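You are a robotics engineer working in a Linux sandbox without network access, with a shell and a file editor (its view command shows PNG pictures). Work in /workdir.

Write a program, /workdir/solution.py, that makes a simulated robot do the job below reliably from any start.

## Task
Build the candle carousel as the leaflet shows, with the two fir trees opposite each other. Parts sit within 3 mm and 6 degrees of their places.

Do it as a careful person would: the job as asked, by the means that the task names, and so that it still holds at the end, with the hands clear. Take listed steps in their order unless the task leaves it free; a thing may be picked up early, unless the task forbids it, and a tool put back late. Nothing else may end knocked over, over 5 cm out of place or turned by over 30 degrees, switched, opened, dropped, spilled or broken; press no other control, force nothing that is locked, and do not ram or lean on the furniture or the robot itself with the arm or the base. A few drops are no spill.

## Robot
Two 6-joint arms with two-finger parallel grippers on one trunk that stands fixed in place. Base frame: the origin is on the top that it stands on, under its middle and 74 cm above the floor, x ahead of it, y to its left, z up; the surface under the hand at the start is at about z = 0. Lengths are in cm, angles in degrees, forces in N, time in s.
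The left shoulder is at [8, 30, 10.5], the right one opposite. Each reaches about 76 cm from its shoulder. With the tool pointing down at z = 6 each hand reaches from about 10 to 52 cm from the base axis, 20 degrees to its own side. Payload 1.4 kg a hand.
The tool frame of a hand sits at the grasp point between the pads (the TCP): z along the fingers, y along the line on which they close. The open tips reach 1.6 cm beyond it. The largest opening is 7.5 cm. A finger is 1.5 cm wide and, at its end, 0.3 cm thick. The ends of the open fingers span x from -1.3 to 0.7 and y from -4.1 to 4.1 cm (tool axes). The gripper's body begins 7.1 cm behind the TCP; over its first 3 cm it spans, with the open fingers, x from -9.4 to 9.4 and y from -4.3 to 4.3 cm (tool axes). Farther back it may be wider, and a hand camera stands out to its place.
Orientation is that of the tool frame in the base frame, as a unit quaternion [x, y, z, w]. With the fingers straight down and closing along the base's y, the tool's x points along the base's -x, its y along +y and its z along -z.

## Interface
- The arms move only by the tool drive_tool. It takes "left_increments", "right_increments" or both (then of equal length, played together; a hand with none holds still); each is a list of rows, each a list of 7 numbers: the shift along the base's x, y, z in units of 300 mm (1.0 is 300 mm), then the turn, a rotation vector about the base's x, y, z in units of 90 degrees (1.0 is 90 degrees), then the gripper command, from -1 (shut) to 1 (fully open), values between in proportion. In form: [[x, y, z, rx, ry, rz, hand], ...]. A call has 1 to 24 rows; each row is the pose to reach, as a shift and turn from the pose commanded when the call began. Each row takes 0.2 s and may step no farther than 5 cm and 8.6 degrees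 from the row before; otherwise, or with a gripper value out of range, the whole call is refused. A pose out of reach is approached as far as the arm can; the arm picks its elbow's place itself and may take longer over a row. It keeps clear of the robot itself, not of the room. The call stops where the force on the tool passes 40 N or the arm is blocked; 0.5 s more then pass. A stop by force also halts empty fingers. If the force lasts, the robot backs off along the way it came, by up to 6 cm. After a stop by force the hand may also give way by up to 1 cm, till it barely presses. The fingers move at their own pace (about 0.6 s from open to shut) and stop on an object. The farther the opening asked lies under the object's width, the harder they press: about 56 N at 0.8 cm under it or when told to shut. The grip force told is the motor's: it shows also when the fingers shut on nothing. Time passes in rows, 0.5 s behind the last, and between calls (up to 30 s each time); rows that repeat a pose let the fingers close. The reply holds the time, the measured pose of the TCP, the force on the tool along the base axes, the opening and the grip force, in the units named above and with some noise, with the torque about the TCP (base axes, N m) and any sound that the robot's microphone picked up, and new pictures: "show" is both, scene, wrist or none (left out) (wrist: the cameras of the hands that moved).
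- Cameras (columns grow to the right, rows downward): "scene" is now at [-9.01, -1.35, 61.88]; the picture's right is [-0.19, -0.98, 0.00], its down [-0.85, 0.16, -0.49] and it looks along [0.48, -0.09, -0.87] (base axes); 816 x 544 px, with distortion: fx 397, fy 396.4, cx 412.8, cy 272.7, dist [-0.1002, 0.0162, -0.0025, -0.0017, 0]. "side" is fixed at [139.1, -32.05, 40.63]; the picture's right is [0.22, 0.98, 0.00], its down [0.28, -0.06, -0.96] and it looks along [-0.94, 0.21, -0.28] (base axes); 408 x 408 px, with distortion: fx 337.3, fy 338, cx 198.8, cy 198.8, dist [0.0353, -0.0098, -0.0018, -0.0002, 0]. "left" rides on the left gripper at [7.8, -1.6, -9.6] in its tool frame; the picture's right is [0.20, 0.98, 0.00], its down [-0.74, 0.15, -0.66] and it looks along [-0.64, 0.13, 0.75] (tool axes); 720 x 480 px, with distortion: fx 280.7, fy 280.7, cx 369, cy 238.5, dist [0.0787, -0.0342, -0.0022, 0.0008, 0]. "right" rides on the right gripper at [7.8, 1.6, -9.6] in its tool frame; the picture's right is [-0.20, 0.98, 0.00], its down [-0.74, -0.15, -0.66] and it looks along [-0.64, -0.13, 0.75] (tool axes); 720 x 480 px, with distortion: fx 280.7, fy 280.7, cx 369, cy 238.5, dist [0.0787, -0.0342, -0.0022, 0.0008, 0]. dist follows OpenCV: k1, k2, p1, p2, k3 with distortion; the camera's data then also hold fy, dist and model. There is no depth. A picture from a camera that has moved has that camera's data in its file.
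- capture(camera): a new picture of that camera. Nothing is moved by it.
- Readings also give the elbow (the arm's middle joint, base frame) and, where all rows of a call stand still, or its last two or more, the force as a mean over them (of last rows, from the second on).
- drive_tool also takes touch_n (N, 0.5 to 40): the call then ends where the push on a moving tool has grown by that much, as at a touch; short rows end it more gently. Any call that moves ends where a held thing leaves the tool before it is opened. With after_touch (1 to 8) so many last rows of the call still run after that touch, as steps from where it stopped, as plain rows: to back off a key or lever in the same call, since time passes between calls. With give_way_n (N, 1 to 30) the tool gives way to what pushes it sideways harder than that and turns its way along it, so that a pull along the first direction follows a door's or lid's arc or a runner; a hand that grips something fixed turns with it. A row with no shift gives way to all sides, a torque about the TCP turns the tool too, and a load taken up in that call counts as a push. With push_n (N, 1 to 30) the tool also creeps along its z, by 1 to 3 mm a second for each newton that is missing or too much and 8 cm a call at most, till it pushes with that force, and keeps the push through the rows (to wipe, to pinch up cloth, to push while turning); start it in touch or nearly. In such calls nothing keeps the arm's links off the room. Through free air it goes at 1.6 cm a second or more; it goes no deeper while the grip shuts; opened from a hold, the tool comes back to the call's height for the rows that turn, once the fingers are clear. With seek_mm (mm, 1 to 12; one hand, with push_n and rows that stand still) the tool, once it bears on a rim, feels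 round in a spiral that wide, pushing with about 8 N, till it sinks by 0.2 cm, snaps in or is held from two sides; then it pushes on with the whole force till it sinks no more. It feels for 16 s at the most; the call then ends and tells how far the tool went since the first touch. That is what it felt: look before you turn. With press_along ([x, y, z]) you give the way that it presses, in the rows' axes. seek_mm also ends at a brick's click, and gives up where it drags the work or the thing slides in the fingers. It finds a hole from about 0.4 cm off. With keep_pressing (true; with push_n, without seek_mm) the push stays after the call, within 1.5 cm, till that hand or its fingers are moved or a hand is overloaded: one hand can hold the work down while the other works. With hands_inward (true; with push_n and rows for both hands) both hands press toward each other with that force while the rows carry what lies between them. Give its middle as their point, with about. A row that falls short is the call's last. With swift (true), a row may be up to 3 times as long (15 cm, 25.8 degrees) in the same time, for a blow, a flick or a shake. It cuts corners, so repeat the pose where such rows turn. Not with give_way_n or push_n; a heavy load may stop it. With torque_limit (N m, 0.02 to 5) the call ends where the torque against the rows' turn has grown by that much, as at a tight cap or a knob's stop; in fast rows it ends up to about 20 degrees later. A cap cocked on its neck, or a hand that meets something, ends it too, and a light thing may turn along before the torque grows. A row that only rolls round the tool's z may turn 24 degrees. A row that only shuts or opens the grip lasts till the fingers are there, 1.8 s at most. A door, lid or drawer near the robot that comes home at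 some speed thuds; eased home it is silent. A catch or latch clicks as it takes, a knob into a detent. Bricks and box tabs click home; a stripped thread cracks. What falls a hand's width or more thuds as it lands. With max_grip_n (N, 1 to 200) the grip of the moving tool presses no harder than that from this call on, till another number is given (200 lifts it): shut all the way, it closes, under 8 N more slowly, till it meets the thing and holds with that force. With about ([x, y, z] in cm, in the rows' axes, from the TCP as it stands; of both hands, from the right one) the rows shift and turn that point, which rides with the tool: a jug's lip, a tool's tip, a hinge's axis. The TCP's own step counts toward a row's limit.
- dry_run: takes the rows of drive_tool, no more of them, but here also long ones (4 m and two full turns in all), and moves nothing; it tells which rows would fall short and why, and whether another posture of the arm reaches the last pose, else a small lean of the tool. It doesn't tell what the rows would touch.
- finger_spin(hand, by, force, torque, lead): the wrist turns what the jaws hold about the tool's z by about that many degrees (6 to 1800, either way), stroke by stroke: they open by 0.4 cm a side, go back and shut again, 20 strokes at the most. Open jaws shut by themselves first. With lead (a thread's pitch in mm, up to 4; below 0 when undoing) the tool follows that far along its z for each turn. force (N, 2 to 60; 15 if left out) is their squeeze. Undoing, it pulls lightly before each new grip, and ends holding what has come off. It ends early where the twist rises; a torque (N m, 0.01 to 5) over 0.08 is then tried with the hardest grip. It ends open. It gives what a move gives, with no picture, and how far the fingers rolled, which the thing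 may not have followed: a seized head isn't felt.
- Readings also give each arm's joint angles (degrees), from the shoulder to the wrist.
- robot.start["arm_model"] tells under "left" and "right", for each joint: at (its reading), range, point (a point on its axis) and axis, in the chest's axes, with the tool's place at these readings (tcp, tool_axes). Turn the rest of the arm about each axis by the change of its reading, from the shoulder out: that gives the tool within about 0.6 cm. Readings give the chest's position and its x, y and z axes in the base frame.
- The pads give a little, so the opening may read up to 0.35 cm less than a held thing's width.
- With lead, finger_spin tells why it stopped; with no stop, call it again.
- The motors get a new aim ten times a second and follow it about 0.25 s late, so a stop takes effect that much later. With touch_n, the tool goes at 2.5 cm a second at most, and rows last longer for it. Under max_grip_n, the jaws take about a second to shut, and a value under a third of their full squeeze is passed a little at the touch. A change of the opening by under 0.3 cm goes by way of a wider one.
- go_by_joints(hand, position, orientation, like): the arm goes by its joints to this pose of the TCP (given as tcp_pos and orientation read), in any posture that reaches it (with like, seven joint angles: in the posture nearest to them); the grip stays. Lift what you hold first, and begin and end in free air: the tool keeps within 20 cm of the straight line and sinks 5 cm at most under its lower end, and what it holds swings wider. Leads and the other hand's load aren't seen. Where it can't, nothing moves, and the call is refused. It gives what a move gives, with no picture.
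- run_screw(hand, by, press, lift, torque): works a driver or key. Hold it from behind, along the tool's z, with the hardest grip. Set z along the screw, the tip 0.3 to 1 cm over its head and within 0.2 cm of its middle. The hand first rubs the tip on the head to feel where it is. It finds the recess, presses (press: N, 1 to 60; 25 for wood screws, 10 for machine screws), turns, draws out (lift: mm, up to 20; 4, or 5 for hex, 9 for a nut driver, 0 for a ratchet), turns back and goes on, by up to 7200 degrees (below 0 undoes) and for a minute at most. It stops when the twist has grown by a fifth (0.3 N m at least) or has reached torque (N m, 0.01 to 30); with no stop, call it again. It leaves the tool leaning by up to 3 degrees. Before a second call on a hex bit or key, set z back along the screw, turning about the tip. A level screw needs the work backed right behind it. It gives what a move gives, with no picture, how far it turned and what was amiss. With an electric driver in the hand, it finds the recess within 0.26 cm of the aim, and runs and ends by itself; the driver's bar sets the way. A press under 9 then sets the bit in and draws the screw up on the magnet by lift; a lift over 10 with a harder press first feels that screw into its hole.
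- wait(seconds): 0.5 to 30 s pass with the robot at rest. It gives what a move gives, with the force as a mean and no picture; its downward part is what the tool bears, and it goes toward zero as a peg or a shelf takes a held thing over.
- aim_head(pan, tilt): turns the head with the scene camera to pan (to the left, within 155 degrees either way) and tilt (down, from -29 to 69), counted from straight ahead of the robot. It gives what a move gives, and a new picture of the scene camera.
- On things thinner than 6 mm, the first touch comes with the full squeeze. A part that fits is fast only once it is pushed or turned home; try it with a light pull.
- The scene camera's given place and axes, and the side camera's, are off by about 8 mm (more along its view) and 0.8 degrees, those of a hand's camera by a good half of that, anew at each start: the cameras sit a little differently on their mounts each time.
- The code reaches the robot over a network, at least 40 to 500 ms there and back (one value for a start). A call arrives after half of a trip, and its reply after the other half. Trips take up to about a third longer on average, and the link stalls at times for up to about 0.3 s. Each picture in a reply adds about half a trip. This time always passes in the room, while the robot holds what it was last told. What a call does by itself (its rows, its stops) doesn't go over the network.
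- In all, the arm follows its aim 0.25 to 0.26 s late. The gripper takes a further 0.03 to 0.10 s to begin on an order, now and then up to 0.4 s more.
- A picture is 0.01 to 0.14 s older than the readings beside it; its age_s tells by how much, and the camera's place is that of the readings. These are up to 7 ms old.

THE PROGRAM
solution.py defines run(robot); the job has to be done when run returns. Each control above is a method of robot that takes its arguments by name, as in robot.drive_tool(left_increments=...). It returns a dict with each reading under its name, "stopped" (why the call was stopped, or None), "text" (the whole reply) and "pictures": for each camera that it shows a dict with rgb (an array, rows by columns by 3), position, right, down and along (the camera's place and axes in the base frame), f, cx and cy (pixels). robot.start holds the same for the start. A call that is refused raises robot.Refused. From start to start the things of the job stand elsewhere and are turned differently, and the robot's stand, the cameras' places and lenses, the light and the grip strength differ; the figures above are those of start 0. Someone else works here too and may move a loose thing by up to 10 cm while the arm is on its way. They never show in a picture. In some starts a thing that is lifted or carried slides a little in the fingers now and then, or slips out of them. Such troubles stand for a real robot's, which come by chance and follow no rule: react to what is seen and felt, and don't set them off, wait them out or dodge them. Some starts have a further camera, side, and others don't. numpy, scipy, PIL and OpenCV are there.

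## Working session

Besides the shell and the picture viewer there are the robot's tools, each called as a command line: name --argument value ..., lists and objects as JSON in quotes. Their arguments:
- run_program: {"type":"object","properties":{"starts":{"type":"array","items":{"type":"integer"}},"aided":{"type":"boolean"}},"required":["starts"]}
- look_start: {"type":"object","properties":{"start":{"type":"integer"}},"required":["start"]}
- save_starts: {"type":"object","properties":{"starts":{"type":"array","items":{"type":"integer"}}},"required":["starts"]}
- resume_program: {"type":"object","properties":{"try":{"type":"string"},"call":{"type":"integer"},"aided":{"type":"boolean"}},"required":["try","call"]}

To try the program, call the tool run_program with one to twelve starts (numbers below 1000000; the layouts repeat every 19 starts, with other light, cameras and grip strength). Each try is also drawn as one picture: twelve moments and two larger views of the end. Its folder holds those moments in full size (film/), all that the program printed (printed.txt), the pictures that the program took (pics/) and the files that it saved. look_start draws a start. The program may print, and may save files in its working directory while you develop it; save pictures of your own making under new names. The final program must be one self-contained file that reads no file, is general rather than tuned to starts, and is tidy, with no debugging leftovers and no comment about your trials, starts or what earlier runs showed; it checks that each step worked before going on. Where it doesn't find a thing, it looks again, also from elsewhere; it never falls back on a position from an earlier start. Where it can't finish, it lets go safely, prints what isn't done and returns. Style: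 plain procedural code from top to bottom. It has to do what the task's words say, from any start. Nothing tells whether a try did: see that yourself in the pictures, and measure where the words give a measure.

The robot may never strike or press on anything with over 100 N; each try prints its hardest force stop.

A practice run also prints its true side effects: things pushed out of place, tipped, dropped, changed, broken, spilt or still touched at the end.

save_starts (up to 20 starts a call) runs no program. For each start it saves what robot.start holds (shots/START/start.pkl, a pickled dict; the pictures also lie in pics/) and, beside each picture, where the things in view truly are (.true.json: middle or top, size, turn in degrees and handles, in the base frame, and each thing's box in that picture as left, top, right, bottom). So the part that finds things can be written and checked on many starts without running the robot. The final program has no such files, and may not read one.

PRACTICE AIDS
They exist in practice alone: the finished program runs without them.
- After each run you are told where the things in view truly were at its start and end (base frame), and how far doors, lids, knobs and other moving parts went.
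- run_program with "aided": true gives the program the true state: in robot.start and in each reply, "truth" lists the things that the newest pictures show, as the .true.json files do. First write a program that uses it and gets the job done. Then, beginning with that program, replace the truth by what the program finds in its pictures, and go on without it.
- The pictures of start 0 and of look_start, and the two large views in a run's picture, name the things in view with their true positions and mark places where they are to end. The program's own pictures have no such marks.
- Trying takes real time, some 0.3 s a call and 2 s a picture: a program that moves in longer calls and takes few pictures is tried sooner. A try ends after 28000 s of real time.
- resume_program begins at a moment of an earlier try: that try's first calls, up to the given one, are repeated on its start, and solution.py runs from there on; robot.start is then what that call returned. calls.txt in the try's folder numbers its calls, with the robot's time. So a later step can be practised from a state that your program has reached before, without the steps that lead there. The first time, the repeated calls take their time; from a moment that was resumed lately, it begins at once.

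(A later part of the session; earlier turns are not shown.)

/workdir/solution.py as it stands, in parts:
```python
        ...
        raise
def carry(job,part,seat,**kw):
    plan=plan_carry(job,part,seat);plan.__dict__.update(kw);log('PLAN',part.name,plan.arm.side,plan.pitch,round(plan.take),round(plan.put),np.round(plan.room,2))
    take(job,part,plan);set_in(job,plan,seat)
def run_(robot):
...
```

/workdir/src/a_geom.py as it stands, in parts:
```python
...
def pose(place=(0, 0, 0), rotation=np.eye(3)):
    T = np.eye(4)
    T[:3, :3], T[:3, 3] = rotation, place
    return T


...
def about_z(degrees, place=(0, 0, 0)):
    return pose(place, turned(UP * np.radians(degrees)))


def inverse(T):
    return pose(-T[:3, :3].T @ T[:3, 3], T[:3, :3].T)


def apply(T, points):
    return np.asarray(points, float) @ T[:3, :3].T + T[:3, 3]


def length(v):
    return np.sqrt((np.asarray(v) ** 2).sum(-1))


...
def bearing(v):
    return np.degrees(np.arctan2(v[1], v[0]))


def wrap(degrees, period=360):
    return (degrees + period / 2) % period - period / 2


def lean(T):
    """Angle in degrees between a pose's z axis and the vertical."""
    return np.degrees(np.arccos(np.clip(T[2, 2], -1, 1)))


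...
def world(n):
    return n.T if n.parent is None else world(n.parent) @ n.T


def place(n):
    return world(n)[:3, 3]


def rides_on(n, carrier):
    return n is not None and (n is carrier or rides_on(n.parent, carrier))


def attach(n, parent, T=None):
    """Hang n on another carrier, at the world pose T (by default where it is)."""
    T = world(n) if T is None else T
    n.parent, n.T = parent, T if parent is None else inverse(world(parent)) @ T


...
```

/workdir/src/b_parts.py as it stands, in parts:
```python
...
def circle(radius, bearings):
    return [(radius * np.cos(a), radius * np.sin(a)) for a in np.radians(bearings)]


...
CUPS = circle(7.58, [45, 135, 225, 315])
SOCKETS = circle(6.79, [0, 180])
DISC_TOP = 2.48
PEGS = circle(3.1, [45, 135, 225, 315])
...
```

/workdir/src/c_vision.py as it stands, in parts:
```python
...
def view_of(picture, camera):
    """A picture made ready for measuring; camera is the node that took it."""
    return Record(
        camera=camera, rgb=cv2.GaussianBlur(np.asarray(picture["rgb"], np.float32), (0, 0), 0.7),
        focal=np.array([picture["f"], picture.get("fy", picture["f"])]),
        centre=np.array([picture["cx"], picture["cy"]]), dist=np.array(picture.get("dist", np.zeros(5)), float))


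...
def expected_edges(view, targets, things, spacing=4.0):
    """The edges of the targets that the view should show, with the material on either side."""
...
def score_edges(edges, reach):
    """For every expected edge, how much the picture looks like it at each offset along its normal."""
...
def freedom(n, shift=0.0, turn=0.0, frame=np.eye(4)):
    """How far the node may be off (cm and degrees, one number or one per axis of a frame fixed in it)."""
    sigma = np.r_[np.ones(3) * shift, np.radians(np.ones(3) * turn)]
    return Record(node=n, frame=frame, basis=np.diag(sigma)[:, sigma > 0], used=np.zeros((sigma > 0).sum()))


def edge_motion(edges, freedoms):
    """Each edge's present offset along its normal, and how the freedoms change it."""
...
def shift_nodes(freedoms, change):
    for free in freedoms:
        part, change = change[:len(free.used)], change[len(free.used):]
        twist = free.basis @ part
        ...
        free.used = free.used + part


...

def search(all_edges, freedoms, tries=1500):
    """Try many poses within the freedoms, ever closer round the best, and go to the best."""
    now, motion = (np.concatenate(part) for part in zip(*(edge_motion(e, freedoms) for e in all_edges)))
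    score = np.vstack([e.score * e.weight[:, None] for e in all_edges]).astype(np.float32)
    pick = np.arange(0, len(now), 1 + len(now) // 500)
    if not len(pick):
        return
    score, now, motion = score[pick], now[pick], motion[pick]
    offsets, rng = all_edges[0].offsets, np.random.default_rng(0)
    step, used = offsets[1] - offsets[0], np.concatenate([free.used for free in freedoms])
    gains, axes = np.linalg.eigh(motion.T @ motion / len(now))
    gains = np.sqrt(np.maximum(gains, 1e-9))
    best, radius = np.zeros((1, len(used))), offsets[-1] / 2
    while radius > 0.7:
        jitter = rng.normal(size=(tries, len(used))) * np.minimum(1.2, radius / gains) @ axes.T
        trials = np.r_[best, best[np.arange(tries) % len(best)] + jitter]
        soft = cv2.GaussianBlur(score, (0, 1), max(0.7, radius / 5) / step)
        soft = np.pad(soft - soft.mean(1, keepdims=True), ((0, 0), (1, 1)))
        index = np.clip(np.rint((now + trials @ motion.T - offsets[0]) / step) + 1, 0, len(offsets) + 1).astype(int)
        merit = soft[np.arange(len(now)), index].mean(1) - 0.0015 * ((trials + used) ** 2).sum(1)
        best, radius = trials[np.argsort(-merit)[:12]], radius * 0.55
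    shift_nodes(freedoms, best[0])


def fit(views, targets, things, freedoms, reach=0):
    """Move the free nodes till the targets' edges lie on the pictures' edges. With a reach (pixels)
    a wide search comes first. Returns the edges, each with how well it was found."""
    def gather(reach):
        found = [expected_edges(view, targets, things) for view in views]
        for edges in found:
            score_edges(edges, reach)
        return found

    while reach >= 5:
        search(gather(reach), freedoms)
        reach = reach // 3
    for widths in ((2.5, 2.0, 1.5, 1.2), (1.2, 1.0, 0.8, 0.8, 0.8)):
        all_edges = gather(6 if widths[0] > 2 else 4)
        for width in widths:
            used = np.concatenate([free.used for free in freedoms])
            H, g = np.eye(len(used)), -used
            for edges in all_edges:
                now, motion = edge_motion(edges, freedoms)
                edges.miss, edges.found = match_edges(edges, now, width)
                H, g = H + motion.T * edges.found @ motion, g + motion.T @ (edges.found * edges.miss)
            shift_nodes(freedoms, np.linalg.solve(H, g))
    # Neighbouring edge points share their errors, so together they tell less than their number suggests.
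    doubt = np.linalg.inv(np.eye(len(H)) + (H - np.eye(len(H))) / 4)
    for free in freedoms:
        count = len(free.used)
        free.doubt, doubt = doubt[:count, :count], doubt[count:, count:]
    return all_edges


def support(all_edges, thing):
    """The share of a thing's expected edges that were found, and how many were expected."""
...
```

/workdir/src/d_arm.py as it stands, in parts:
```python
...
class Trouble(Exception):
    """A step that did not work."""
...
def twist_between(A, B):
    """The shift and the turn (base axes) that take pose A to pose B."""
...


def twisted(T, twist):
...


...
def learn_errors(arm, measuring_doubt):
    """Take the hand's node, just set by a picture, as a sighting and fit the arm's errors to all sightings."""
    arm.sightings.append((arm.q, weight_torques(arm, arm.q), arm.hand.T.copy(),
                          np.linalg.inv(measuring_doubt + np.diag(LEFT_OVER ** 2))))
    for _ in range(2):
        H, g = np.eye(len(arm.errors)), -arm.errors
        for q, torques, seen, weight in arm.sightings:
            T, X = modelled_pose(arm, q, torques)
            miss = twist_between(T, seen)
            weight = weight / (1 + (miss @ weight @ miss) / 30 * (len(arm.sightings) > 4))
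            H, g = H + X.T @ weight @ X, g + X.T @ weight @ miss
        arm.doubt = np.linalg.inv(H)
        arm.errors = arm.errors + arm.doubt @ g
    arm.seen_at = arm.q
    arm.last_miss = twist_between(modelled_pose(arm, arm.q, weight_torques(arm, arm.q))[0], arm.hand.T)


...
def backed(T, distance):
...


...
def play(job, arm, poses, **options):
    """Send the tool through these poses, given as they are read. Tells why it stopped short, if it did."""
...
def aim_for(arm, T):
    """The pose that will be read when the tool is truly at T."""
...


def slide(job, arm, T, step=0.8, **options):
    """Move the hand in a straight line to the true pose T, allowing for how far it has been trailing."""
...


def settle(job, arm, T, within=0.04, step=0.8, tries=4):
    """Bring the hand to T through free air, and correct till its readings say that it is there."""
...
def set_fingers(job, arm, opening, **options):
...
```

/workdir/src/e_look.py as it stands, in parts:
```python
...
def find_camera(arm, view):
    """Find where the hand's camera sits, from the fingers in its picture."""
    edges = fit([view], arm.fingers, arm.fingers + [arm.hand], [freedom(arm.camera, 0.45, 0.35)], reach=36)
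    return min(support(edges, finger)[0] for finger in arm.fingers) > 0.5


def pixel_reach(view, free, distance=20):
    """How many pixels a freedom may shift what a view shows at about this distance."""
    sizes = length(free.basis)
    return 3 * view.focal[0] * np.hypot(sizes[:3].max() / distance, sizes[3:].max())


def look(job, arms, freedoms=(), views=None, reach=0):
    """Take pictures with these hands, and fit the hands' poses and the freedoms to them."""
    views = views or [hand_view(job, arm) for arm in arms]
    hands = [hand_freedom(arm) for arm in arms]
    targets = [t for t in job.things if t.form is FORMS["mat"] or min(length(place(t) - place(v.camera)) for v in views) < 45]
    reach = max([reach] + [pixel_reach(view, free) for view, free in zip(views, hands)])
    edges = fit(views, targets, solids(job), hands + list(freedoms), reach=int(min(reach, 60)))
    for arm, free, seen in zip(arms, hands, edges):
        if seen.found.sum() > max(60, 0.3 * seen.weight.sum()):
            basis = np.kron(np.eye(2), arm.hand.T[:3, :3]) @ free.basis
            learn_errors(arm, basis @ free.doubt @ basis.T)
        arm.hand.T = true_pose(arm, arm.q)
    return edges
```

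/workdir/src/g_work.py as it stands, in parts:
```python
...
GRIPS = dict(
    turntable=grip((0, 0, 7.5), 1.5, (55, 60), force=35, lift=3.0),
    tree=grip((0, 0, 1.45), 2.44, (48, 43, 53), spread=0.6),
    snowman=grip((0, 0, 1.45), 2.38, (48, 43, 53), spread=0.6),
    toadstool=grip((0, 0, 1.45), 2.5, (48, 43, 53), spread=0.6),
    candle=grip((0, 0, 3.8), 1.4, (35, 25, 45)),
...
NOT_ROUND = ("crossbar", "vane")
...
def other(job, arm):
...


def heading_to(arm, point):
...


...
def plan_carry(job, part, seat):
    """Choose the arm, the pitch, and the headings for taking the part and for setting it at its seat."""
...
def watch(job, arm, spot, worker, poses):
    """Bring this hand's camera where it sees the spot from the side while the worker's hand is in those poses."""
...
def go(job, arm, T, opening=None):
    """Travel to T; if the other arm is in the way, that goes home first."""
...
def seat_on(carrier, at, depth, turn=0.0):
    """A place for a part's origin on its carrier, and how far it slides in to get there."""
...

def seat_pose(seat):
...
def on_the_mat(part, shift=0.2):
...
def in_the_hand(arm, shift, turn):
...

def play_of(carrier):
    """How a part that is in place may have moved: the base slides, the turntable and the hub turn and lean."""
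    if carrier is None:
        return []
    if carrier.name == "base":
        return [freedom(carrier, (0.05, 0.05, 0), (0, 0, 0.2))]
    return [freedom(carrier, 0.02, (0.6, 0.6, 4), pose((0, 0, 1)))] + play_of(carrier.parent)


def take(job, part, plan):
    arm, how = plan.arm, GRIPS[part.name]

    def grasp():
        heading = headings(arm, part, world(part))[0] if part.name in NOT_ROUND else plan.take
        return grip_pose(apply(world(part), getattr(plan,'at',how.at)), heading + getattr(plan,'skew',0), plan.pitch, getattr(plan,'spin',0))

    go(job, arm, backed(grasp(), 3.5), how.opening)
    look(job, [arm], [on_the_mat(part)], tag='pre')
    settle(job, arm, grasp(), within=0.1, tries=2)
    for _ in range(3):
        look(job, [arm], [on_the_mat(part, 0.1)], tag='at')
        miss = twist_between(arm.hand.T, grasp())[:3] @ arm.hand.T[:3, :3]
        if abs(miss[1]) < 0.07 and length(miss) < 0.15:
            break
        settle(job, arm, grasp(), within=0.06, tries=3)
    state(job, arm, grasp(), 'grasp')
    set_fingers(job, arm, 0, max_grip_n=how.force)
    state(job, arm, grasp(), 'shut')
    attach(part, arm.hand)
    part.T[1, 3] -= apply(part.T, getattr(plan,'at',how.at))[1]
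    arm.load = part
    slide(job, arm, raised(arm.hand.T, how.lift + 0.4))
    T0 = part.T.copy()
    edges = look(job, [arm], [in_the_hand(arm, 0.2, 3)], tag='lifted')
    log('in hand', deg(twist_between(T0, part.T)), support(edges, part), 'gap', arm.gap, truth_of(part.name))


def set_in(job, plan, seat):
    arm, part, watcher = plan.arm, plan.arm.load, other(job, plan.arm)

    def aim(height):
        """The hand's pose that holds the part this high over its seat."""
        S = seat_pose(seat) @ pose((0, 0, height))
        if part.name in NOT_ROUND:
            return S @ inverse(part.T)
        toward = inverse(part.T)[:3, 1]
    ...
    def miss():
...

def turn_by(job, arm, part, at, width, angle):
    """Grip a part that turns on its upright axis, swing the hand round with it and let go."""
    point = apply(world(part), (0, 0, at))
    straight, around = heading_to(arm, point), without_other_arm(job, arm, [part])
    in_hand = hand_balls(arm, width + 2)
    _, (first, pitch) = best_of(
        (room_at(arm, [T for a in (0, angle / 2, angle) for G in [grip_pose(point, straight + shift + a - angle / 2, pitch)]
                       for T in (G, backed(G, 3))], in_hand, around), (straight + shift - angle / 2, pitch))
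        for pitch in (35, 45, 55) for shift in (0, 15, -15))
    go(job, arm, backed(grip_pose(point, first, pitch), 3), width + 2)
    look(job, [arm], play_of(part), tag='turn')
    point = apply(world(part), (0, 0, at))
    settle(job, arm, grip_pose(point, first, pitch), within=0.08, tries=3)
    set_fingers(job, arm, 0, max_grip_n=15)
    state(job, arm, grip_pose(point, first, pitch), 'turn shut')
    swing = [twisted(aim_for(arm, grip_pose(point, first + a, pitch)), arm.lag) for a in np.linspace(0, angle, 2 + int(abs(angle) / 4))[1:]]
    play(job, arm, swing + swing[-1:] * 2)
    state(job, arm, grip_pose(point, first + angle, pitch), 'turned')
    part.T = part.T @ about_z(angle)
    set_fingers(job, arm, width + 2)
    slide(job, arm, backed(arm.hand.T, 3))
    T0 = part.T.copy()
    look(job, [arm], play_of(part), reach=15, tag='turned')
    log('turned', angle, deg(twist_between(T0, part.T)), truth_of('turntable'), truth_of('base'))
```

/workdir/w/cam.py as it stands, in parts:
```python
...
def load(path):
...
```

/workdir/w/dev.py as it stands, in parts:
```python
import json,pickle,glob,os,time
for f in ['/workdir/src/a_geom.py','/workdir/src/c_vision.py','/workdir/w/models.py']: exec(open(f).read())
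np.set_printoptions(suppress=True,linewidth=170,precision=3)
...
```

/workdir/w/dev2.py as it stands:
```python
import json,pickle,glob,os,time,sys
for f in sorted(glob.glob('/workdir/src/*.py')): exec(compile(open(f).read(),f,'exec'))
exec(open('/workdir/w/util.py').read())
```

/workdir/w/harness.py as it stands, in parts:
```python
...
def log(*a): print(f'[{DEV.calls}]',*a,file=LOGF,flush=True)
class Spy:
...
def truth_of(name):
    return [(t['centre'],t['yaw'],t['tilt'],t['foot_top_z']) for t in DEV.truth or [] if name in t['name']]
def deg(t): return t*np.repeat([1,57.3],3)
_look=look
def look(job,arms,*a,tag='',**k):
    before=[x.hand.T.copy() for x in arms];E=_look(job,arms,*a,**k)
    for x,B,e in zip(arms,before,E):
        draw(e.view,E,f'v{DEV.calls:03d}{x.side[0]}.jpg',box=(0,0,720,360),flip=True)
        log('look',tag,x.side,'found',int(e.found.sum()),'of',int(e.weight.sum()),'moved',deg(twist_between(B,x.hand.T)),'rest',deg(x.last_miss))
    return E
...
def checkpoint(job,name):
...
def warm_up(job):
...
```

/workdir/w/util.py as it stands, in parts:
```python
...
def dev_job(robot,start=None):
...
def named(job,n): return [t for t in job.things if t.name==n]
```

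View /workdir/w/a.png

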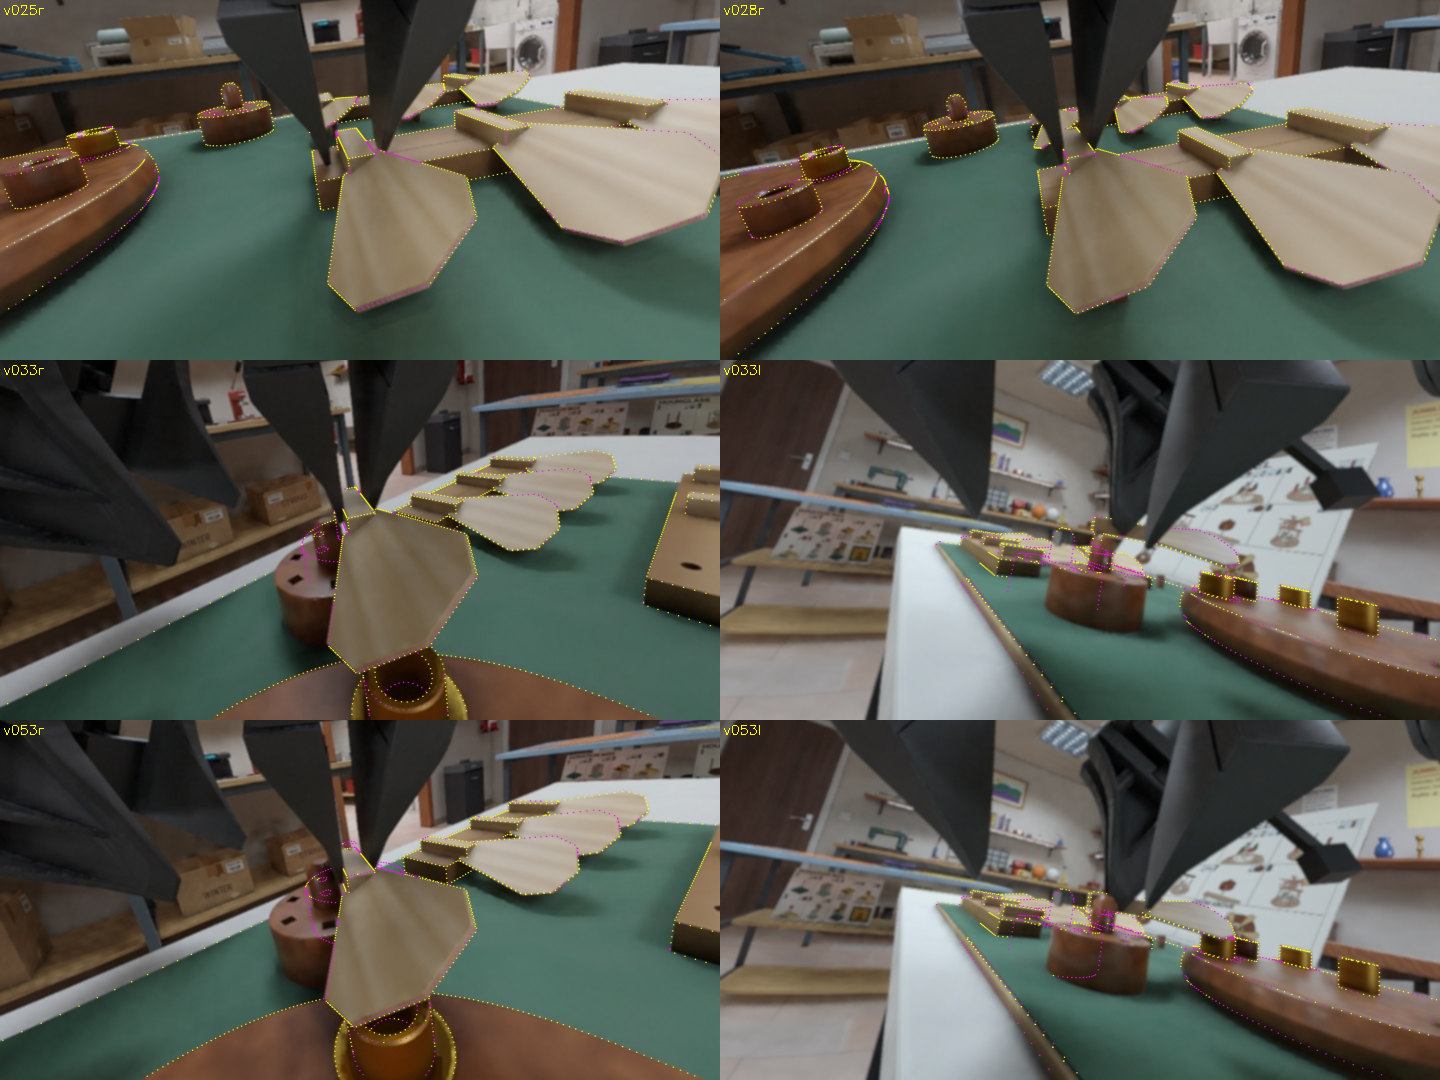

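View /workdir/w/b.png

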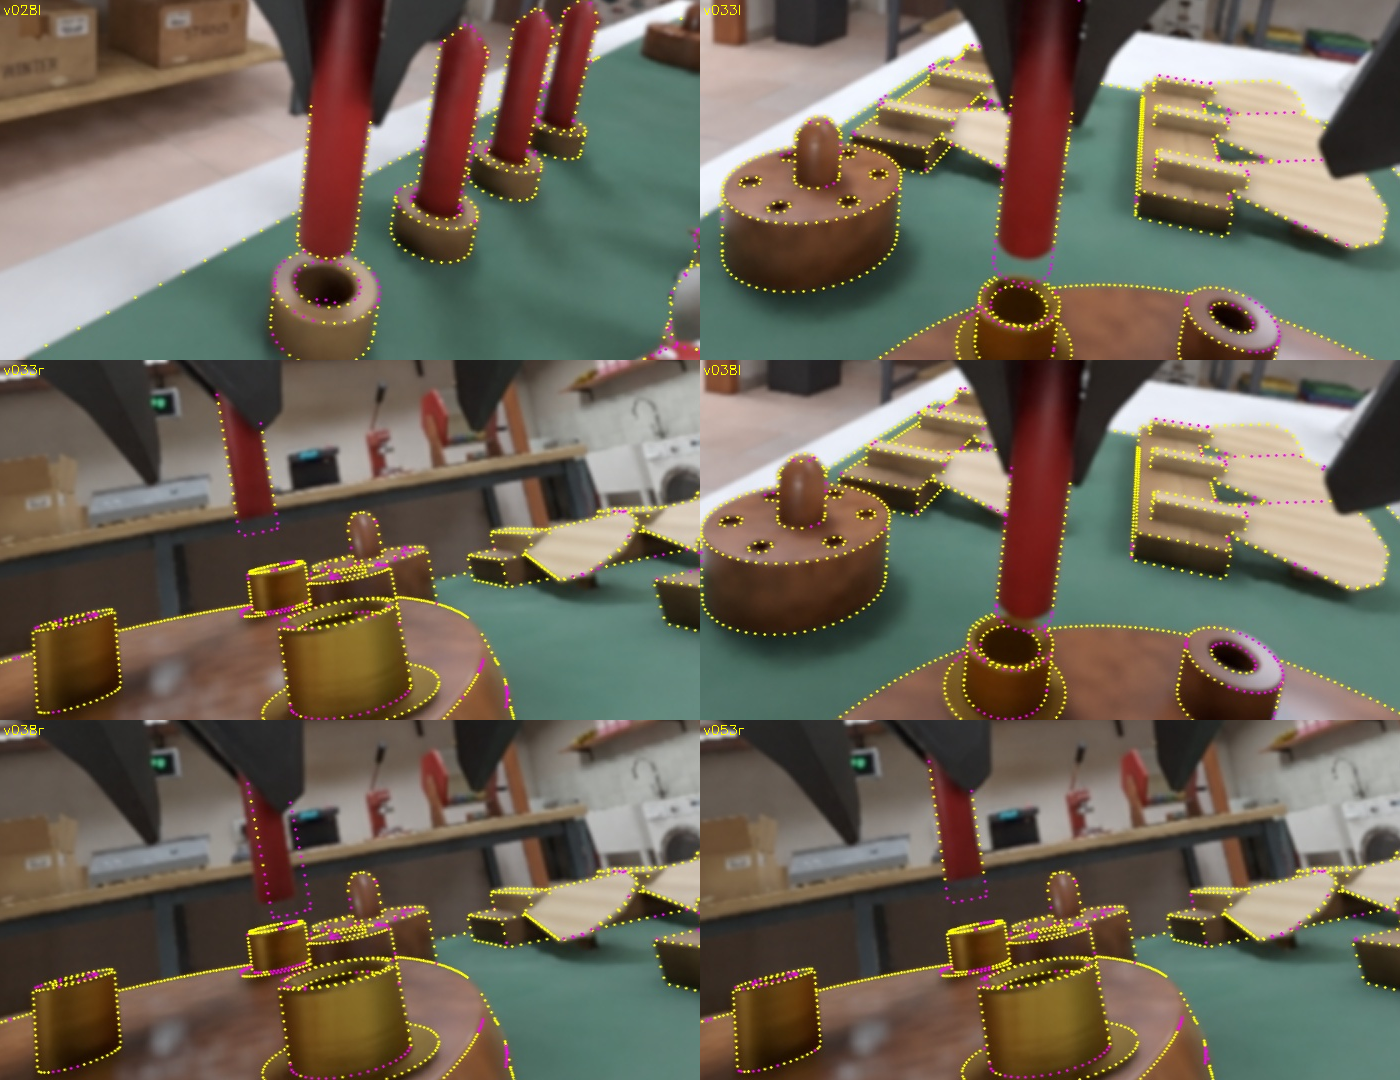

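```bash
cd /workdir && export OMP_NUM_THREADS=1 && python3 - <<'E'
p='src/c_vision.py';s=open(p).read()
a=s.index("def search(");b=s.index("    for widths in")
s=s[:a]+'''def search(all_edges, free, reach, tries=1000):
    """Try many poses within the freedom, ever closer round the best, and go to the best."""
    for edges in all_edges:
        score_edges(edges, reach)
    now, motion = (np.concatenate(part) for part in zip(*(edge_motion(e, [free]) for e in all_edges)))
    score = np.vstack([e.score * e.weight[:, None] for e in all_edges]).astype(np.float32)
    stride = 1 + len(now) // 400
    score, now, motion = score[::stride], now[::stride], motion[::stride]
    offsets, rng = all_edges[0].offsets, np.random.default_rng(0)
    step = offsets[1] - offsets[0]
    gains, axes = np.linalg.eigh(motion.T @ motion / len(now))
    gains = np.sqrt(np.maximum(gains, 1e-9))
    best, radius = np.zeros((1, len(free.used))), reach / 2
    while radius > 0.6:
        jitter = rng.normal(size=(tries, len(free.used))) * np.minimum(1.2, radius / gains) @ axes.T
        trials = np.r_[best, best[np.arange(tries) % len(best)] + jitter]
        soft = cv2.GaussianBlur(score, (0, 1), max(0.7, radius / 5) / step)
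        soft = np.pad(soft - soft.mean(1, keepdims=True), ((0, 0), (1, 1)))
        index = np.clip(np.rint((now + trials @ motion.T - offsets[0]) / step) + 1, 0, len(offsets) + 1).astype(int)
        merit = soft[np.arange(len(now)), index].sum(1) - 0.25 * ((trials + free.used) ** 2).sum(1)
        best, radius = trials[np.argsort(-merit)[:12]], radius * 0.55
    shift_nodes([free], best[0])


def search_widely(views, targets, things, free):
    """Search as far as a freedom reaches: a camera's by all that it sees, a thing's by its own edges."""
    riders = [t for t in targets if rides_on(t, free.node)]
    own = [view for view in views if rides_on(view.camera, free.node)]
    views, targets = (own, [t for t in targets if t not in riders]) if own else (views, riders)
    reach = 180
    while targets and reach >= 12:
        all_edges = [expected_edges(view, targets, things) for view in views]
        motion = np.concatenate([length(edge_motion(edges, [free])[1]) for edges in all_edges])
        reach = min(reach // 3, int(3 * np.percentile(motion, 95))) if len(motion) > 5 else 0
        if reach >= 4:
            search(all_edges, free, reach)


def fit(views, targets, things, freedoms):
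    """Move the free nodes till the targets' edges lie on the pictures' edges: first each in turn, then all
    together. Returns the edges, each with how well it was found."""
    for free in freedoms:
        search_widely(views, targets, things, free)
'''+s[b:]
s=s.replace("        all_edges = gather(6 if widths[0] > 2 else 4)\n","        all_edges = [expected_edges(view, targets, things) for view in views]\n        for edges in all_edges:\n            score_edges(edges, 6 if widths[0] > 2 else 4)\n")
open(p,'w').write(s)
p='src/e_look.py';s=open(p).read()
a=s.index("def pixel_reach(");b=s.index("def look(");s=s[:a]+s[b:]
s=s.replace(", reach=36)",")").replace(", views=None, reach=0)",", views=None)").replace(", reach=int(min(reach, 60)))",")")
s=s.replace("    reach = max([reach] + [pixel_reach(view, free) for view, free in zip(views, hands)])\n","")
open(p,'w').write(s)

p='src/g_work.py';s=open(p).read()
s=s.replace("return [freedom(carrier, 0.02, (0.6, 0.6, 4), pose((0, 0, 1)))] + play_of(carrier.parent)","return play_of(carrier.parent) + [freedom(carrier, 0.02, (0.5, 0.5, turn), pose((0, 0, 1)))]").replace("def play_of(carrier):","def play_of(carrier, turn=3):")
s=s.replace("look(job, [arm], play_of(part), reach=15, tag='turned')","look(job, [arm], play_of(part, 8), tag='turned')")
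s=s.replace("""    for _ in range(3):
        look(job, [arm], [on_the_mat(part, 0.1)], tag='at')""","""    for _ in range(2):
        look(job, [arm], [on_the_mat(part, 0.1)], tag='at')""").replace("abs(miss[1]) < 0.07 and length(miss) < 0.15","abs(miss[1]) < 0.14 and length(miss) < 0.22").replace("within=0.06, tries=3)\n    state","within=0.08, tries=2)\n    state")
a=s.index("def set_in(");b=s.index("def turn_by(")
s=s[:a]+'''def aim(plan, seat, height):
    """The hand's pose that holds its load this high over the seat."""
    part, S = plan.arm.load, seat_pose(seat) @ pose((0, 0, height))
    if part.name in NOT_ROUND:
        yaw = getattr(seat, 'yaw', None)
        return S @ about_z(0 if yaw is None else yaw - bearing(S[:3, 0])) @ inverse(part.T)
    return S @ about_z(plan.put + 90 - bearing(S[:3, 0]) - bearing(inverse(part.T)[:3, 1])) @ inverse(part.T)


def off_seat(part, seat):
    M = inverse(seat_pose(seat)) @ world(part)
    return M[:3, 3], lean(M)


def line_up(job, plan, seat, slack=1):
    arm, part, watcher = plan.arm, plan.arm.load, other(job, plan.arm)
    for k in range(5):
        T0 = part.T.copy()
        edges = look(job, [arm, watcher], play_of(seat.carrier) + [in_the_hand(arm, *((0.3, 4) if k == 0 and slack else (0.1, 1.2)))], tag='over')
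        off, tilt = off_seat(part, seat)
        turn = np.degrees(length(twist_between(arm.hand.T, aim(plan, seat, 0))[3:]))
        log('over', off, round(tilt, 1), round(turn, 1), 'in hand', deg(twist_between(T0, part.T)), np.round(support(edges, part), 2), np.round(support(edges, seat.carrier), 2))
        if length(off[:2]) < 0.07 and tilt < 1.2 and off[2] < seat.depth + 0.6:
            return
        settle(job, arm, aim(plan, seat, seat.depth + 0.3), within=0.05, tries=3)


def press(job, plan, seat, height, wiggle=0):
    arm = plan.arm
    if wiggle:
        T = twisted(aim_for(arm, aim(plan, seat, height)), arm.lag)
        play(job, arm, [pose((*p, 0)) @ T for p in circle(wiggle, range(0, 540, 60))] + [T, T])
    else:
        slide(job, arm, aim(plan, seat, height), step=0.4)
    log('press', round(height, 2), wiggle, *off_seat(arm.load, seat), job.reply[arm.side + '_contact_force'])
    return off_seat(arm.load, seat)[0][2]


def enter(job, plan, seat):
    for attempt in range(3):
        line_up(job, plan, seat, not attempt)
        if press(job, plan, seat, seat.depth - 0.9) < seat.depth - 0.3 or press(job, plan, seat, seat.depth - 0.9, 0.25) < seat.depth - 0.3:
            return
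        look(job, [plan.arm, other(job, plan.arm)], play_of(seat.carrier) + [in_the_hand(plan.arm, 0.15, 2)], tag='missed')
        log('missed', *off_seat(plan.arm.load, seat))
        settle(job, plan.arm, aim(plan, seat, seat.depth + 0.35), within=0.08, tries=2)
    raise Trouble('does not enter')


def set_in(job, plan, seat, first=None):
    arm, part, watcher = plan.arm, plan.arm.load, other(job, plan.arm)
    top = first or seat
    over = aim(plan, top, top.depth + 1.3)
    watch(job, watcher, apply(seat_pose(top), (0, 0, top.depth)), arm, [aim(plan, seat, seat.depth), aim(plan, seat, 0), over, backed(aim(plan, seat, 0), 3.5)])
    go(job, arm, over)
    if first:
        enter(job, plan, first)
        press(job, plan, first, 0)
        settle(job, arm, aim(plan, seat, seat.depth + 0.4), within=0.08, tries=2)
    enter(job, plan, seat)
    press(job, plan, seat, -0.9)
    press(job, plan, seat, -1.0, 0.25)
    look(job, [arm, watcher], play_of(seat.carrier) + [in_the_hand(arm, 0.15, 2)], tag='in')
    log('in', *off_seat(part, seat), truth_of(part.name))
    slide(job, arm, aim(plan, seat, off_seat(part, seat)[0][2] - 0.2))
    set_fingers(job, arm, GRIPS[part.name].opening)
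    arm.load = None
    attach(part, seat.carrier)
    slide(job, arm, backed(arm.hand.T, 3.5))
    edges = look(job, [arm, watcher], play_of(seat.carrier) + [freedom(part, (0.1, 0.1, 0.3), 2)], tag='out')
    log('out', *off_seat(part, seat), np.round(support(edges, part), 2), truth_of(part.name), truth_of('base'), truth_of('turntable'))


'''+s[b:]
open(p,'w').write(s)

p='w/harness.py';s=open(p).read()
s=s.replace("def carry(job,part,seat,**kw):","def carry(job,part,seat,first=None,**kw):").replace("set_in(job,plan,seat)","set_in(job,plan,seat,first)")
s=s.replace("    return [(t['centre'],t['yaw'],t['tilt'],t['foot_top_z']) for t in DEV.truth or [] if name in t['name']]","    return ' '.join(f\"<{t['centre']} {t['yaw']:.0f} t{t['tilt']} {t['foot_top_z']}>\" for t in DEV.truth or [] if name in t['name'] and (len([u for u in DEV.truth if name in u['name']])<3 or t['foot_top_z'][0]>1.2))")
open(p,'w').write(s)
E
cat > w/x2.py <<'E'
def run_(robot):
    st=int(os.getcwd().split('start')[-1])
    robot=Spy(robot);job=dev_job(robot);L,R=job.arms;warm_up(job)
    tt,=named(job,'turntable');base,=named(job,'base');hub,=named(job,'hub')
    if st in(1,2): carry(job,tt,seat_on(base,(0,0,2.41),1.68));checkpoint(job,'tt')
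    if st==1:
        figs=[named(job,'toadstool')[0],named(job,'tree')[1],named(job,'snowman')[0],named(job,'tree')[0]]
        near=heading_to(L,place(base))+180
        k0=int(np.argmin([abs(wrap(bearing(world(tt)[:2,:2]@p)-near)) for p in PEGS]))
        for k,f in enumerate(figs):
            p=PEGS[(k0+k)%4];a=wrap(near-bearing(world(tt)[:2,:2]@p))
            if abs(a)>25: turn_by(job,L,tt,15,.62,a)
            carry(job,f,seat_on(tt,(*p,DISC_TOP),.72));checkpoint(job,f'f{k}')
    if st==2:
        for c,k in zip(named(job,'pillar'),(1,0)): carry(job,c,seat_on(base,(*SOCKETS[k],2.55),1.2));checkpoint(job,f'p{k}')
        first=seat_on(tt,(0,0,15.3),1.8);first.yaw=bearing(world(base)[:3,0])
        carry(job,named(job,'crossbar')[0],seat_on(base,(0,0,15.25),1.2),first);checkpoint(job,'x')
        carry(job,hub,seat_on(tt,(0,0,15.6),1.5));checkpoint(job,'h')
    if st==3:
        for c,k in zip(named(job,'candle')[::-1],(2,1,3,0)): carry(job,c,seat_on(base,(*CUPS[k],2.38),1.45));checkpoint(job,f'c{k}')
    if st==4:
        V=named(job,'vane');hs=lambda k:seat_on(hub,(*circle(2.25,[60*k])[0],1.6),.94,60*k)
        hub.T0=hub.T.copy()
        carry(job,V[3],hs(1),arm=R,pitch=40);checkpoint(job,'v0')
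        carry(job,V[4],hs(2),arm=R,pitch=45);checkpoint(job,'v1')
E
./mk w/x2.py; for s in 2 4; do python3 w/fake.py $s; grep -E "NOPATH|PLAN" /tmp/fake_start$s/log.txt;grep -A25 CRASH /tmp/fake_start$s/log.txt; done
cat > w/t17.py <<'E'
exec(open('dev2.py').read())
for st in range(0,19,2):
    s=pickle.load(open(f'../shots/{st}/start.pkl','rb'));job=dev_job(None,s)
    print([(find_camera(a,view_of(s['pictures'][a.side],a.camera)),a.camera.T[:3,3]) for a in job.arms])
E
cd w; python3 t17.py
```

```text
CRASH NameError("name 'carry' is not defined")
calls 6 rows 64 pics 6 cpu 4
[12] CRASH Traceback (most recent call last):
  File "solution.py", line 1264, in run
    try: run_(robot)
         ~~~~^^^^^^^
  File "solution.py", line 1279, in run_
    if st in(1,2): carry(job,tt,seat_on(base,(0,0,2.41),1.68));checkpoint(job,'tt')
                   ^^^^^
NameError: name 'carry' is not defined

CRASH NameError("name 'carry' is not defined")
calls 6 rows 64 pics 6 cpu 4
[12] CRASH Traceback (most recent call last):
  File "solution.py", line 1264, in run
    try: run_(robot)
         ~~~~^^^^^^^
  File "solution.py", line 1298, in run_
    carry(job,V[3],hs(1),arm=R,pitch=40);checkpoint(job,'v0')
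    ^^^^^
NameError: name 'carry' is not defined

[(np.True_, array([  8.11,  -2.21, -10.29])), (np.True_, array([ 8.04,  1.77, -9.86]))]
[(np.True_, array([ 8.25, -1.45, -9.89])), (np.True_, array([ 8.07,  1.18, -9.95]))]
[(np.True_, array([ 7.95, -1.76, -9.79])), (np.True_, array([ 7.47,  2.02, -9.58]))]
[(np.True_, array([  7.78,  -1.88, -10.26])), (np.True_, array([ 8.2 ,  2.06, -9.37]))]
[(np.True_, array([ 7.62, -1.36, -9.31])), (np.True_, array([ 8.13,  1.79, -9.68]))]
[(np.True_, array([  7.94,  -1.38, -10.19])), (np.True_, array([  7.92,   1.75, -10.08]))]
[(np.True_, array([  7.99,  -1.95, -10.06])), (np.True_, array([ 7.72,  1.77, -9.57]))]
[(np.True_, array([ 8.28, -1.56, -9.77])), (np.True_, array([ 7.61,  1.73, -9.63]))]
[(np.True_, array([ 7.33, -1.71, -9.52])), (np.True_, array([ 7.89,  1.54, -9.3 ]))]
[(np.True_, array([ 7.61, -1.72, -9.44])), (np.True_, array([ 7.6 ,  1.72, -9.13]))]
```

```bash
cd /workdir && export OMP_NUM_THREADS=1 && cat >> w/harness.py <<'E'
def carry(job,part,seat,first=None,**kw):
    plan=plan_carry(job,part,seat);plan.__dict__.update(kw);log('PLAN',part.name,plan.arm.side,plan.pitch,round(plan.take),round(plan.put),np.round(plan.room,2))
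    take(job,part,plan);set_in(job,plan,seat,first)
E
./mk w/x2.py; for s in 2 4; do python3 w/fake.py $s; grep -E "NOPATH|PLAN" /tmp/fake_start$s/log.txt;grep -A25 CRASH /tmp/fake_start$s/log.txt; done
```

```text
calls 85 rows 730 pics 63 cpu 72
[12] PLAN turntable right 55 58 30 [1. 1.]
[37] PLAN pillar right 30 74 21 [1. 1.]
[64] PLAN pillar left 30 -77 -49 [1. 1.]
[91] PLAN crossbar left 50 -45 -45 [0.3 1. ]
[122] PLAN hub right 35 23 30 [1. 1.]
[122] NOPATH right [  2. -13. 107.  42.  43. -38.] [ 38.35 -18.4   23.01] [] other 3.0
[122] NOPATH right [23. 43. 60. 42. 90.  0.] [56.87 -8.33  7.97] [('turntable', np.float64(1.25)), ('pillar', np.float64(1.15)), ('crossbar', np.float64(0.82))] other 0.75
calls 33 rows 242 pics 28 cpu 16
[12] PLAN vane right 40 45 15 [0.23 0.84]
[37] PLAN vane right 45 45 75 [0.27 0.87]
```

run_program --starts '[1,2,3,4]' --aided true

```text
start 1: the program ran to its end; ended at 84 s after 44 calls; force stops 0; side effects: none; picture: runs/011_start1/film.png
truly, at the start (base frame, cm): carousel base middle [41.0, -9.9, 2.8], turned 135.0 degrees; carousel turntable middle [23.3, -2.8, 9.3], turned 135.0 degrees; wooden fir tree middle [35.4, 7.1, 3.5], turned 135.0 degrees; wooden snowman middle [27.6, 14.8, 3.4], turned 135.0 degrees; wooden fir tree middle [31.5, 11.0, 3.5], turned 135.0 degrees; wooden toadstool middle [23.7, 18.7, 2.8], turned 135.0 degrees; red candle middle [40.7, 12.4, 4.2], turned 135.0 degrees; red candle middle [36.8, 16.3, 4.2], turned 135.0 degrees; red candle middle [32.9, 20.2, 4.2], turned 135.0 degrees; red candle middle [29.0, 24.0, 4.2], turned 135.0 degrees; carousel pillar middle [15.6, 2.8, 7.9], turned 135.0 degrees; carousel pillar middle [11.3, 7.1, 7.9], turned 135.0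 degrees; carousel crossbar middle [24.4, 8.8, 1.3], turned 135.0 degrees; carousel hub middle [59.0, -7.4, 3.2], turned 135.0 degrees; carousel vane middle [72.5, -25.8, 2.5], turned -135.0 degrees; carousel vane middle [67.5, -20.9, 2.5], turned -135.0 degrees
truly, at the end (base frame, cm): carousel base middle [41.0, -9.9, 2.8], turned 135.0 degrees; carousel turntable middle [41.0, -9.9, 11.7], turned 106.0 degrees; wooden fir tree middle [35.4, 7.1, 3.5], turned 135.0 degrees; wooden snowman middle [27.6, 14.8, 3.4], turned 135.0 degrees; wooden fir tree middle [31.5, 11.0, 3.5], turned 135.0 degrees; wooden toadstool middle [23.7, 18.7, 2.8], turned 135.0 degrees; red candle middle [40.7, 12.4, 4.2], turned 135.0 degrees; red candle middle [36.8, 16.3, 4.2], turned 135.0 degrees; red candle middle [32.9, 20.2, 4.2], turned 135.0 degrees; red candle middle [29.0, 24.0, 4.2], turned 135.0 degrees; carousel pillar middle [15.6, 2.8, 7.9], turned 135.0 degrees; carousel pillar middle [11.3, 7.1, 7.9], turned 135.0 degrees; carousel crossbar middle [24.4, 8.8, 1.3], turned 135.0 degrees; carousel hub middle [59.0, -7.4, 3.2], turned 135.0 degrees; carousel vane middle [72.5, -25.8, 2.5], turned -135.0 degrees; carousel vane middle [67.5, -20.9, 2.5], turned -135.0 degrees
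CRASH Trouble('the left arm was stopped: out of reach')

start 2: the program ran to its end; ended at 324 s after 204 calls; force stops 0; side effects: none; picture: runs/011_start2/film.png
truly, at the start (base frame, cm): carousel base middle [41.0, -9.9, 2.8], turned 135.0 degrees; carousel turntable middle [23.3, -2.8, 9.3], turned 135.0 degrees; wooden fir tree middle [35.4, 7.1, 3.5], turned 135.0 degrees; wooden snowman middle [27.6, 14.8, 3.4], turned 135.0 degrees; wooden fir tree middle [31.5, 11.0, 3.5], turned 135.0 degrees; wooden toadstool middle [23.7, 18.7, 2.8], turned 135.0 degrees; red candle middle [40.7, 12.4, 4.2], turned 135.0 degrees; red candle middle [36.8, 16.3, 4.2], turned 135.0 degrees; red candle middle [32.9, 20.2, 4.2], turned 135.0 degrees; red candle middle [29.0, 24.0, 4.2], turned 135.0 degrees; carousel pillar middle [15.6, 2.8, 7.9], turned 135.0 degrees; carousel pillar middle [11.3, 7.1, 7.9], turned 135.0 degrees; carousel crossbar middle [24.4, 8.8, 1.3], turned 135.0 degrees; carousel hub middle [59.0, -7.4, 3.2], turned 135.0 degrees; carousel vane middle [72.5, -25.8, 2.5], turned -135.0 degrees; carousel vane middle [67.5, -20.9, 2.5], turned -135.0 degrees
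truly, at the end (base frame, cm): carousel base middle [41.0, -9.9, 2.8], turned 135.0 degrees; carousel turntable middle [41.0, -9.9, 11.7], turned 108.0 degrees; wooden fir tree middle [35.4, 7.1, 3.5], turned 135.0 degrees; wooden snowman middle [27.6, 14.8, 3.4], turned 135.0 degrees; wooden fir tree middle [31.5, 11.0, 3.5], turned 135.0 degrees; wooden toadstool middle [23.7, 18.7, 2.8], turned 135.0 degrees; red candle middle [40.7, 12.4, 4.2], turned 135.0 degrees; red candle middle [36.8, 16.3, 4.2], turned 135.0 degrees; red candle middle [32.9, 20.2, 4.2], turned 135.0 degrees; red candle middle [29.0, 24.0, 4.2], turned 135.0 degrees; carousel pillar middle [45.9, -14.7, 10.3], turned 83.0 degrees; carousel pillar middle [36.2, -5.1, 10.3], turned 163.0 degrees; carousel crossbar middle [41.1, -9.8, 16.6], turned 135.0 degrees; carousel hub middle [41.0, -9.8, 21.1], turned 117.0 degrees; carousel vane middle [72.5, -25.8, 2.5], turned -136.0 degrees; carousel vane middle [67.5, -20.8, 2.5], turned -136.0 degrees

start 3: the program ran to its end; ended at 225 s after 170 calls; force stops 0; side effects: none; picture: runs/011_start3/film.png
truly, at the start (base frame, cm): carousel base middle [41.0, -9.9, 2.8], turned 135.0 degrees; carousel turntable middle [23.3, -2.8, 9.3], turned 135.0 degrees; wooden fir tree middle [35.4, 7.1, 3.5], turned 135.0 degrees; wooden snowman middle [27.6, 14.8, 3.4], turned 135.0 degrees; wooden fir tree middle [31.5, 11.0, 3.5], turned 135.0 degrees; wooden toadstool middle [23.7, 18.7, 2.8], turned 135.0 degrees; red candle middle [40.7, 12.4, 4.2], turned 135.0 degrees; red candle middle [36.8, 16.3, 4.2], turned 135.0 degrees; red candle middle [32.9, 20.2, 4.2], turned 135.0 degrees; red candle middle [29.0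, 24.0, 4.2], turned 135.0 degrees; carousel pillar middle [15.6, 2.8, 7.9], turned 135.0 degrees; carousel pillar middle [11.3, 7.1, 7.9], turned 135.0 degrees; carousel crossbar middle [24.4, 8.8, 1.3], turned 135.0 degrees; carousel hub middle [59.0, -7.4, 3.2], turned 135.0 degrees; carousel vane middle [72.5, -25.8, 2.5], turned -135.0 degrees; carousel vane middle [67.5, -20.9, 2.5], turned -135.0 degrees
truly, at the end (base frame, cm): carousel base middle [41.0, -9.9, 2.8], turned 135.0 degrees; carousel turntable middle [23.3, -2.8, 9.3], turned 135.0 degrees; wooden fir tree middle [35.4, 7.1, 3.5], turned 135.0 degrees; wooden snowman middle [27.6, 14.8, 3.4], turned 135.0 degrees; wooden fir tree middle [31.5, 11.0, 3.5], turned 135.0 degrees; wooden toadstool middle [23.7, 18.7, 2.8], turned 135.0 degrees; red candle middle [33.4, -9.9, 6.6], turned 107.0 degrees; red candle middle [41.0, -2.3, 6.6], turned 117.0 degrees; red candle middle [41.0, -17.5, 6.6], turned 102.0 degrees; red candle middle [48.6, -9.9, 6.6], turned 106.0 degrees; carousel pillar middle [15.6, 2.8, 7.9], turned 135.0 degrees; carousel pillar middle [11.3, 7.1, 7.9], turned 135.0 degrees; carousel crossbar middle [24.4, 8.8, 1.3], turned 135.0 degrees; carousel hub middle [59.0, -7.4, 3.2], turned 135.0 degrees; carousel vane middle [72.5, -25.8, 2.5], turned -136.0 degrees; carousel vane middle [67.5, -20.9, 2.5], turned -136.0 degrees

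start 4: the program ran to its end; ended at 79 s after 73 calls; force stops 0; side effects: carousel vane6 is still touched; picture: runs/011_start4/film.png
truly, at the start (base frame, cm): carousel base middle [41.0, -9.9, 2.8], turned 135.0 degrees; carousel turntable middle [23.3, -2.8, 9.3], turned 135.0 degrees; wooden fir tree middle [35.4, 7.1, 3.5], turned 135.0 degrees; wooden snowman middle [27.6, 14.8, 3.4], turned 135.0 degrees; wooden fir tree middle [31.5, 11.0, 3.5], turned 135.0 degrees; wooden toadstool middle [23.7, 18.7, 2.8], turned 135.0 degrees; red candle middle [40.7, 12.4, 4.2], turned 135.0 degrees; red candle middle [36.8, 16.3, 4.2], turned 135.0 degrees; red candle middle [32.9, 20.2, 4.2], turned 135.0 degrees; red candle middle [29.0, 24.0, 4.2], turned 135.0 degrees; carousel pillar middle [15.6, 2.8, 7.9], turned 135.0 degrees; carousel pillar middle [11.3, 7.1, 7.9], turned 135.0 degrees; carousel crossbar middle [24.4, 8.8, 1.3], turned 135.0 degrees; carousel hub middle [59.0, -7.4, 3.2], turned 135.0 degrees; carousel vane middle [72.5, -25.8, 2.5], turned -135.0 degrees; carousel vane middle [67.5, -20.9, 2.5], turned -135.0 degrees
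truly, at the end (base frame, cm): carousel base middle [41.0, -9.9, 2.8], turned 135.0 degrees; carousel turntable middle [23.3, -2.8, 9.3], turned 135.0 degrees; wooden fir tree middle [35.4, 7.1, 3.5], turned 135.0 degrees; wooden snowman middle [27.6, 14.8, 3.4], turned 135.0 degrees; wooden fir tree middle [31.5, 11.0, 3.5], turned 135.0 degrees; wooden toadstool middle [23.7, 18.7, 2.8], turned 135.0 degrees; red candle middle [40.7, 12.4, 4.2], turned 135.0 degrees; red candle middle [36.8, 16.3, 4.2], turned 135.0 degrees; red candle middle [32.9, 20.1, 4.2], turned 135.0 degrees; red candle middle [29.0, 24.0, 4.2], turned 135.0 degrees; carousel pillar middle [15.6, 2.8, 7.9], turned 135.0 degrees; carousel pillar middle [11.3, 7.1, 7.9], turned 135.0 degrees; carousel crossbar middle [24.4, 8.8, 1.3], turned 135.0 degrees; carousel hub middle [59.0, -7.4, 3.2], turned 135.0 degrees; carousel vane middle [72.5, -25.8, 2.5], turned -136.0 degrees; carousel vane middle [67.5, -20.9, 2.5], turned -136.0 degrees
CRASH Trouble("out of the right arm's reach")
```

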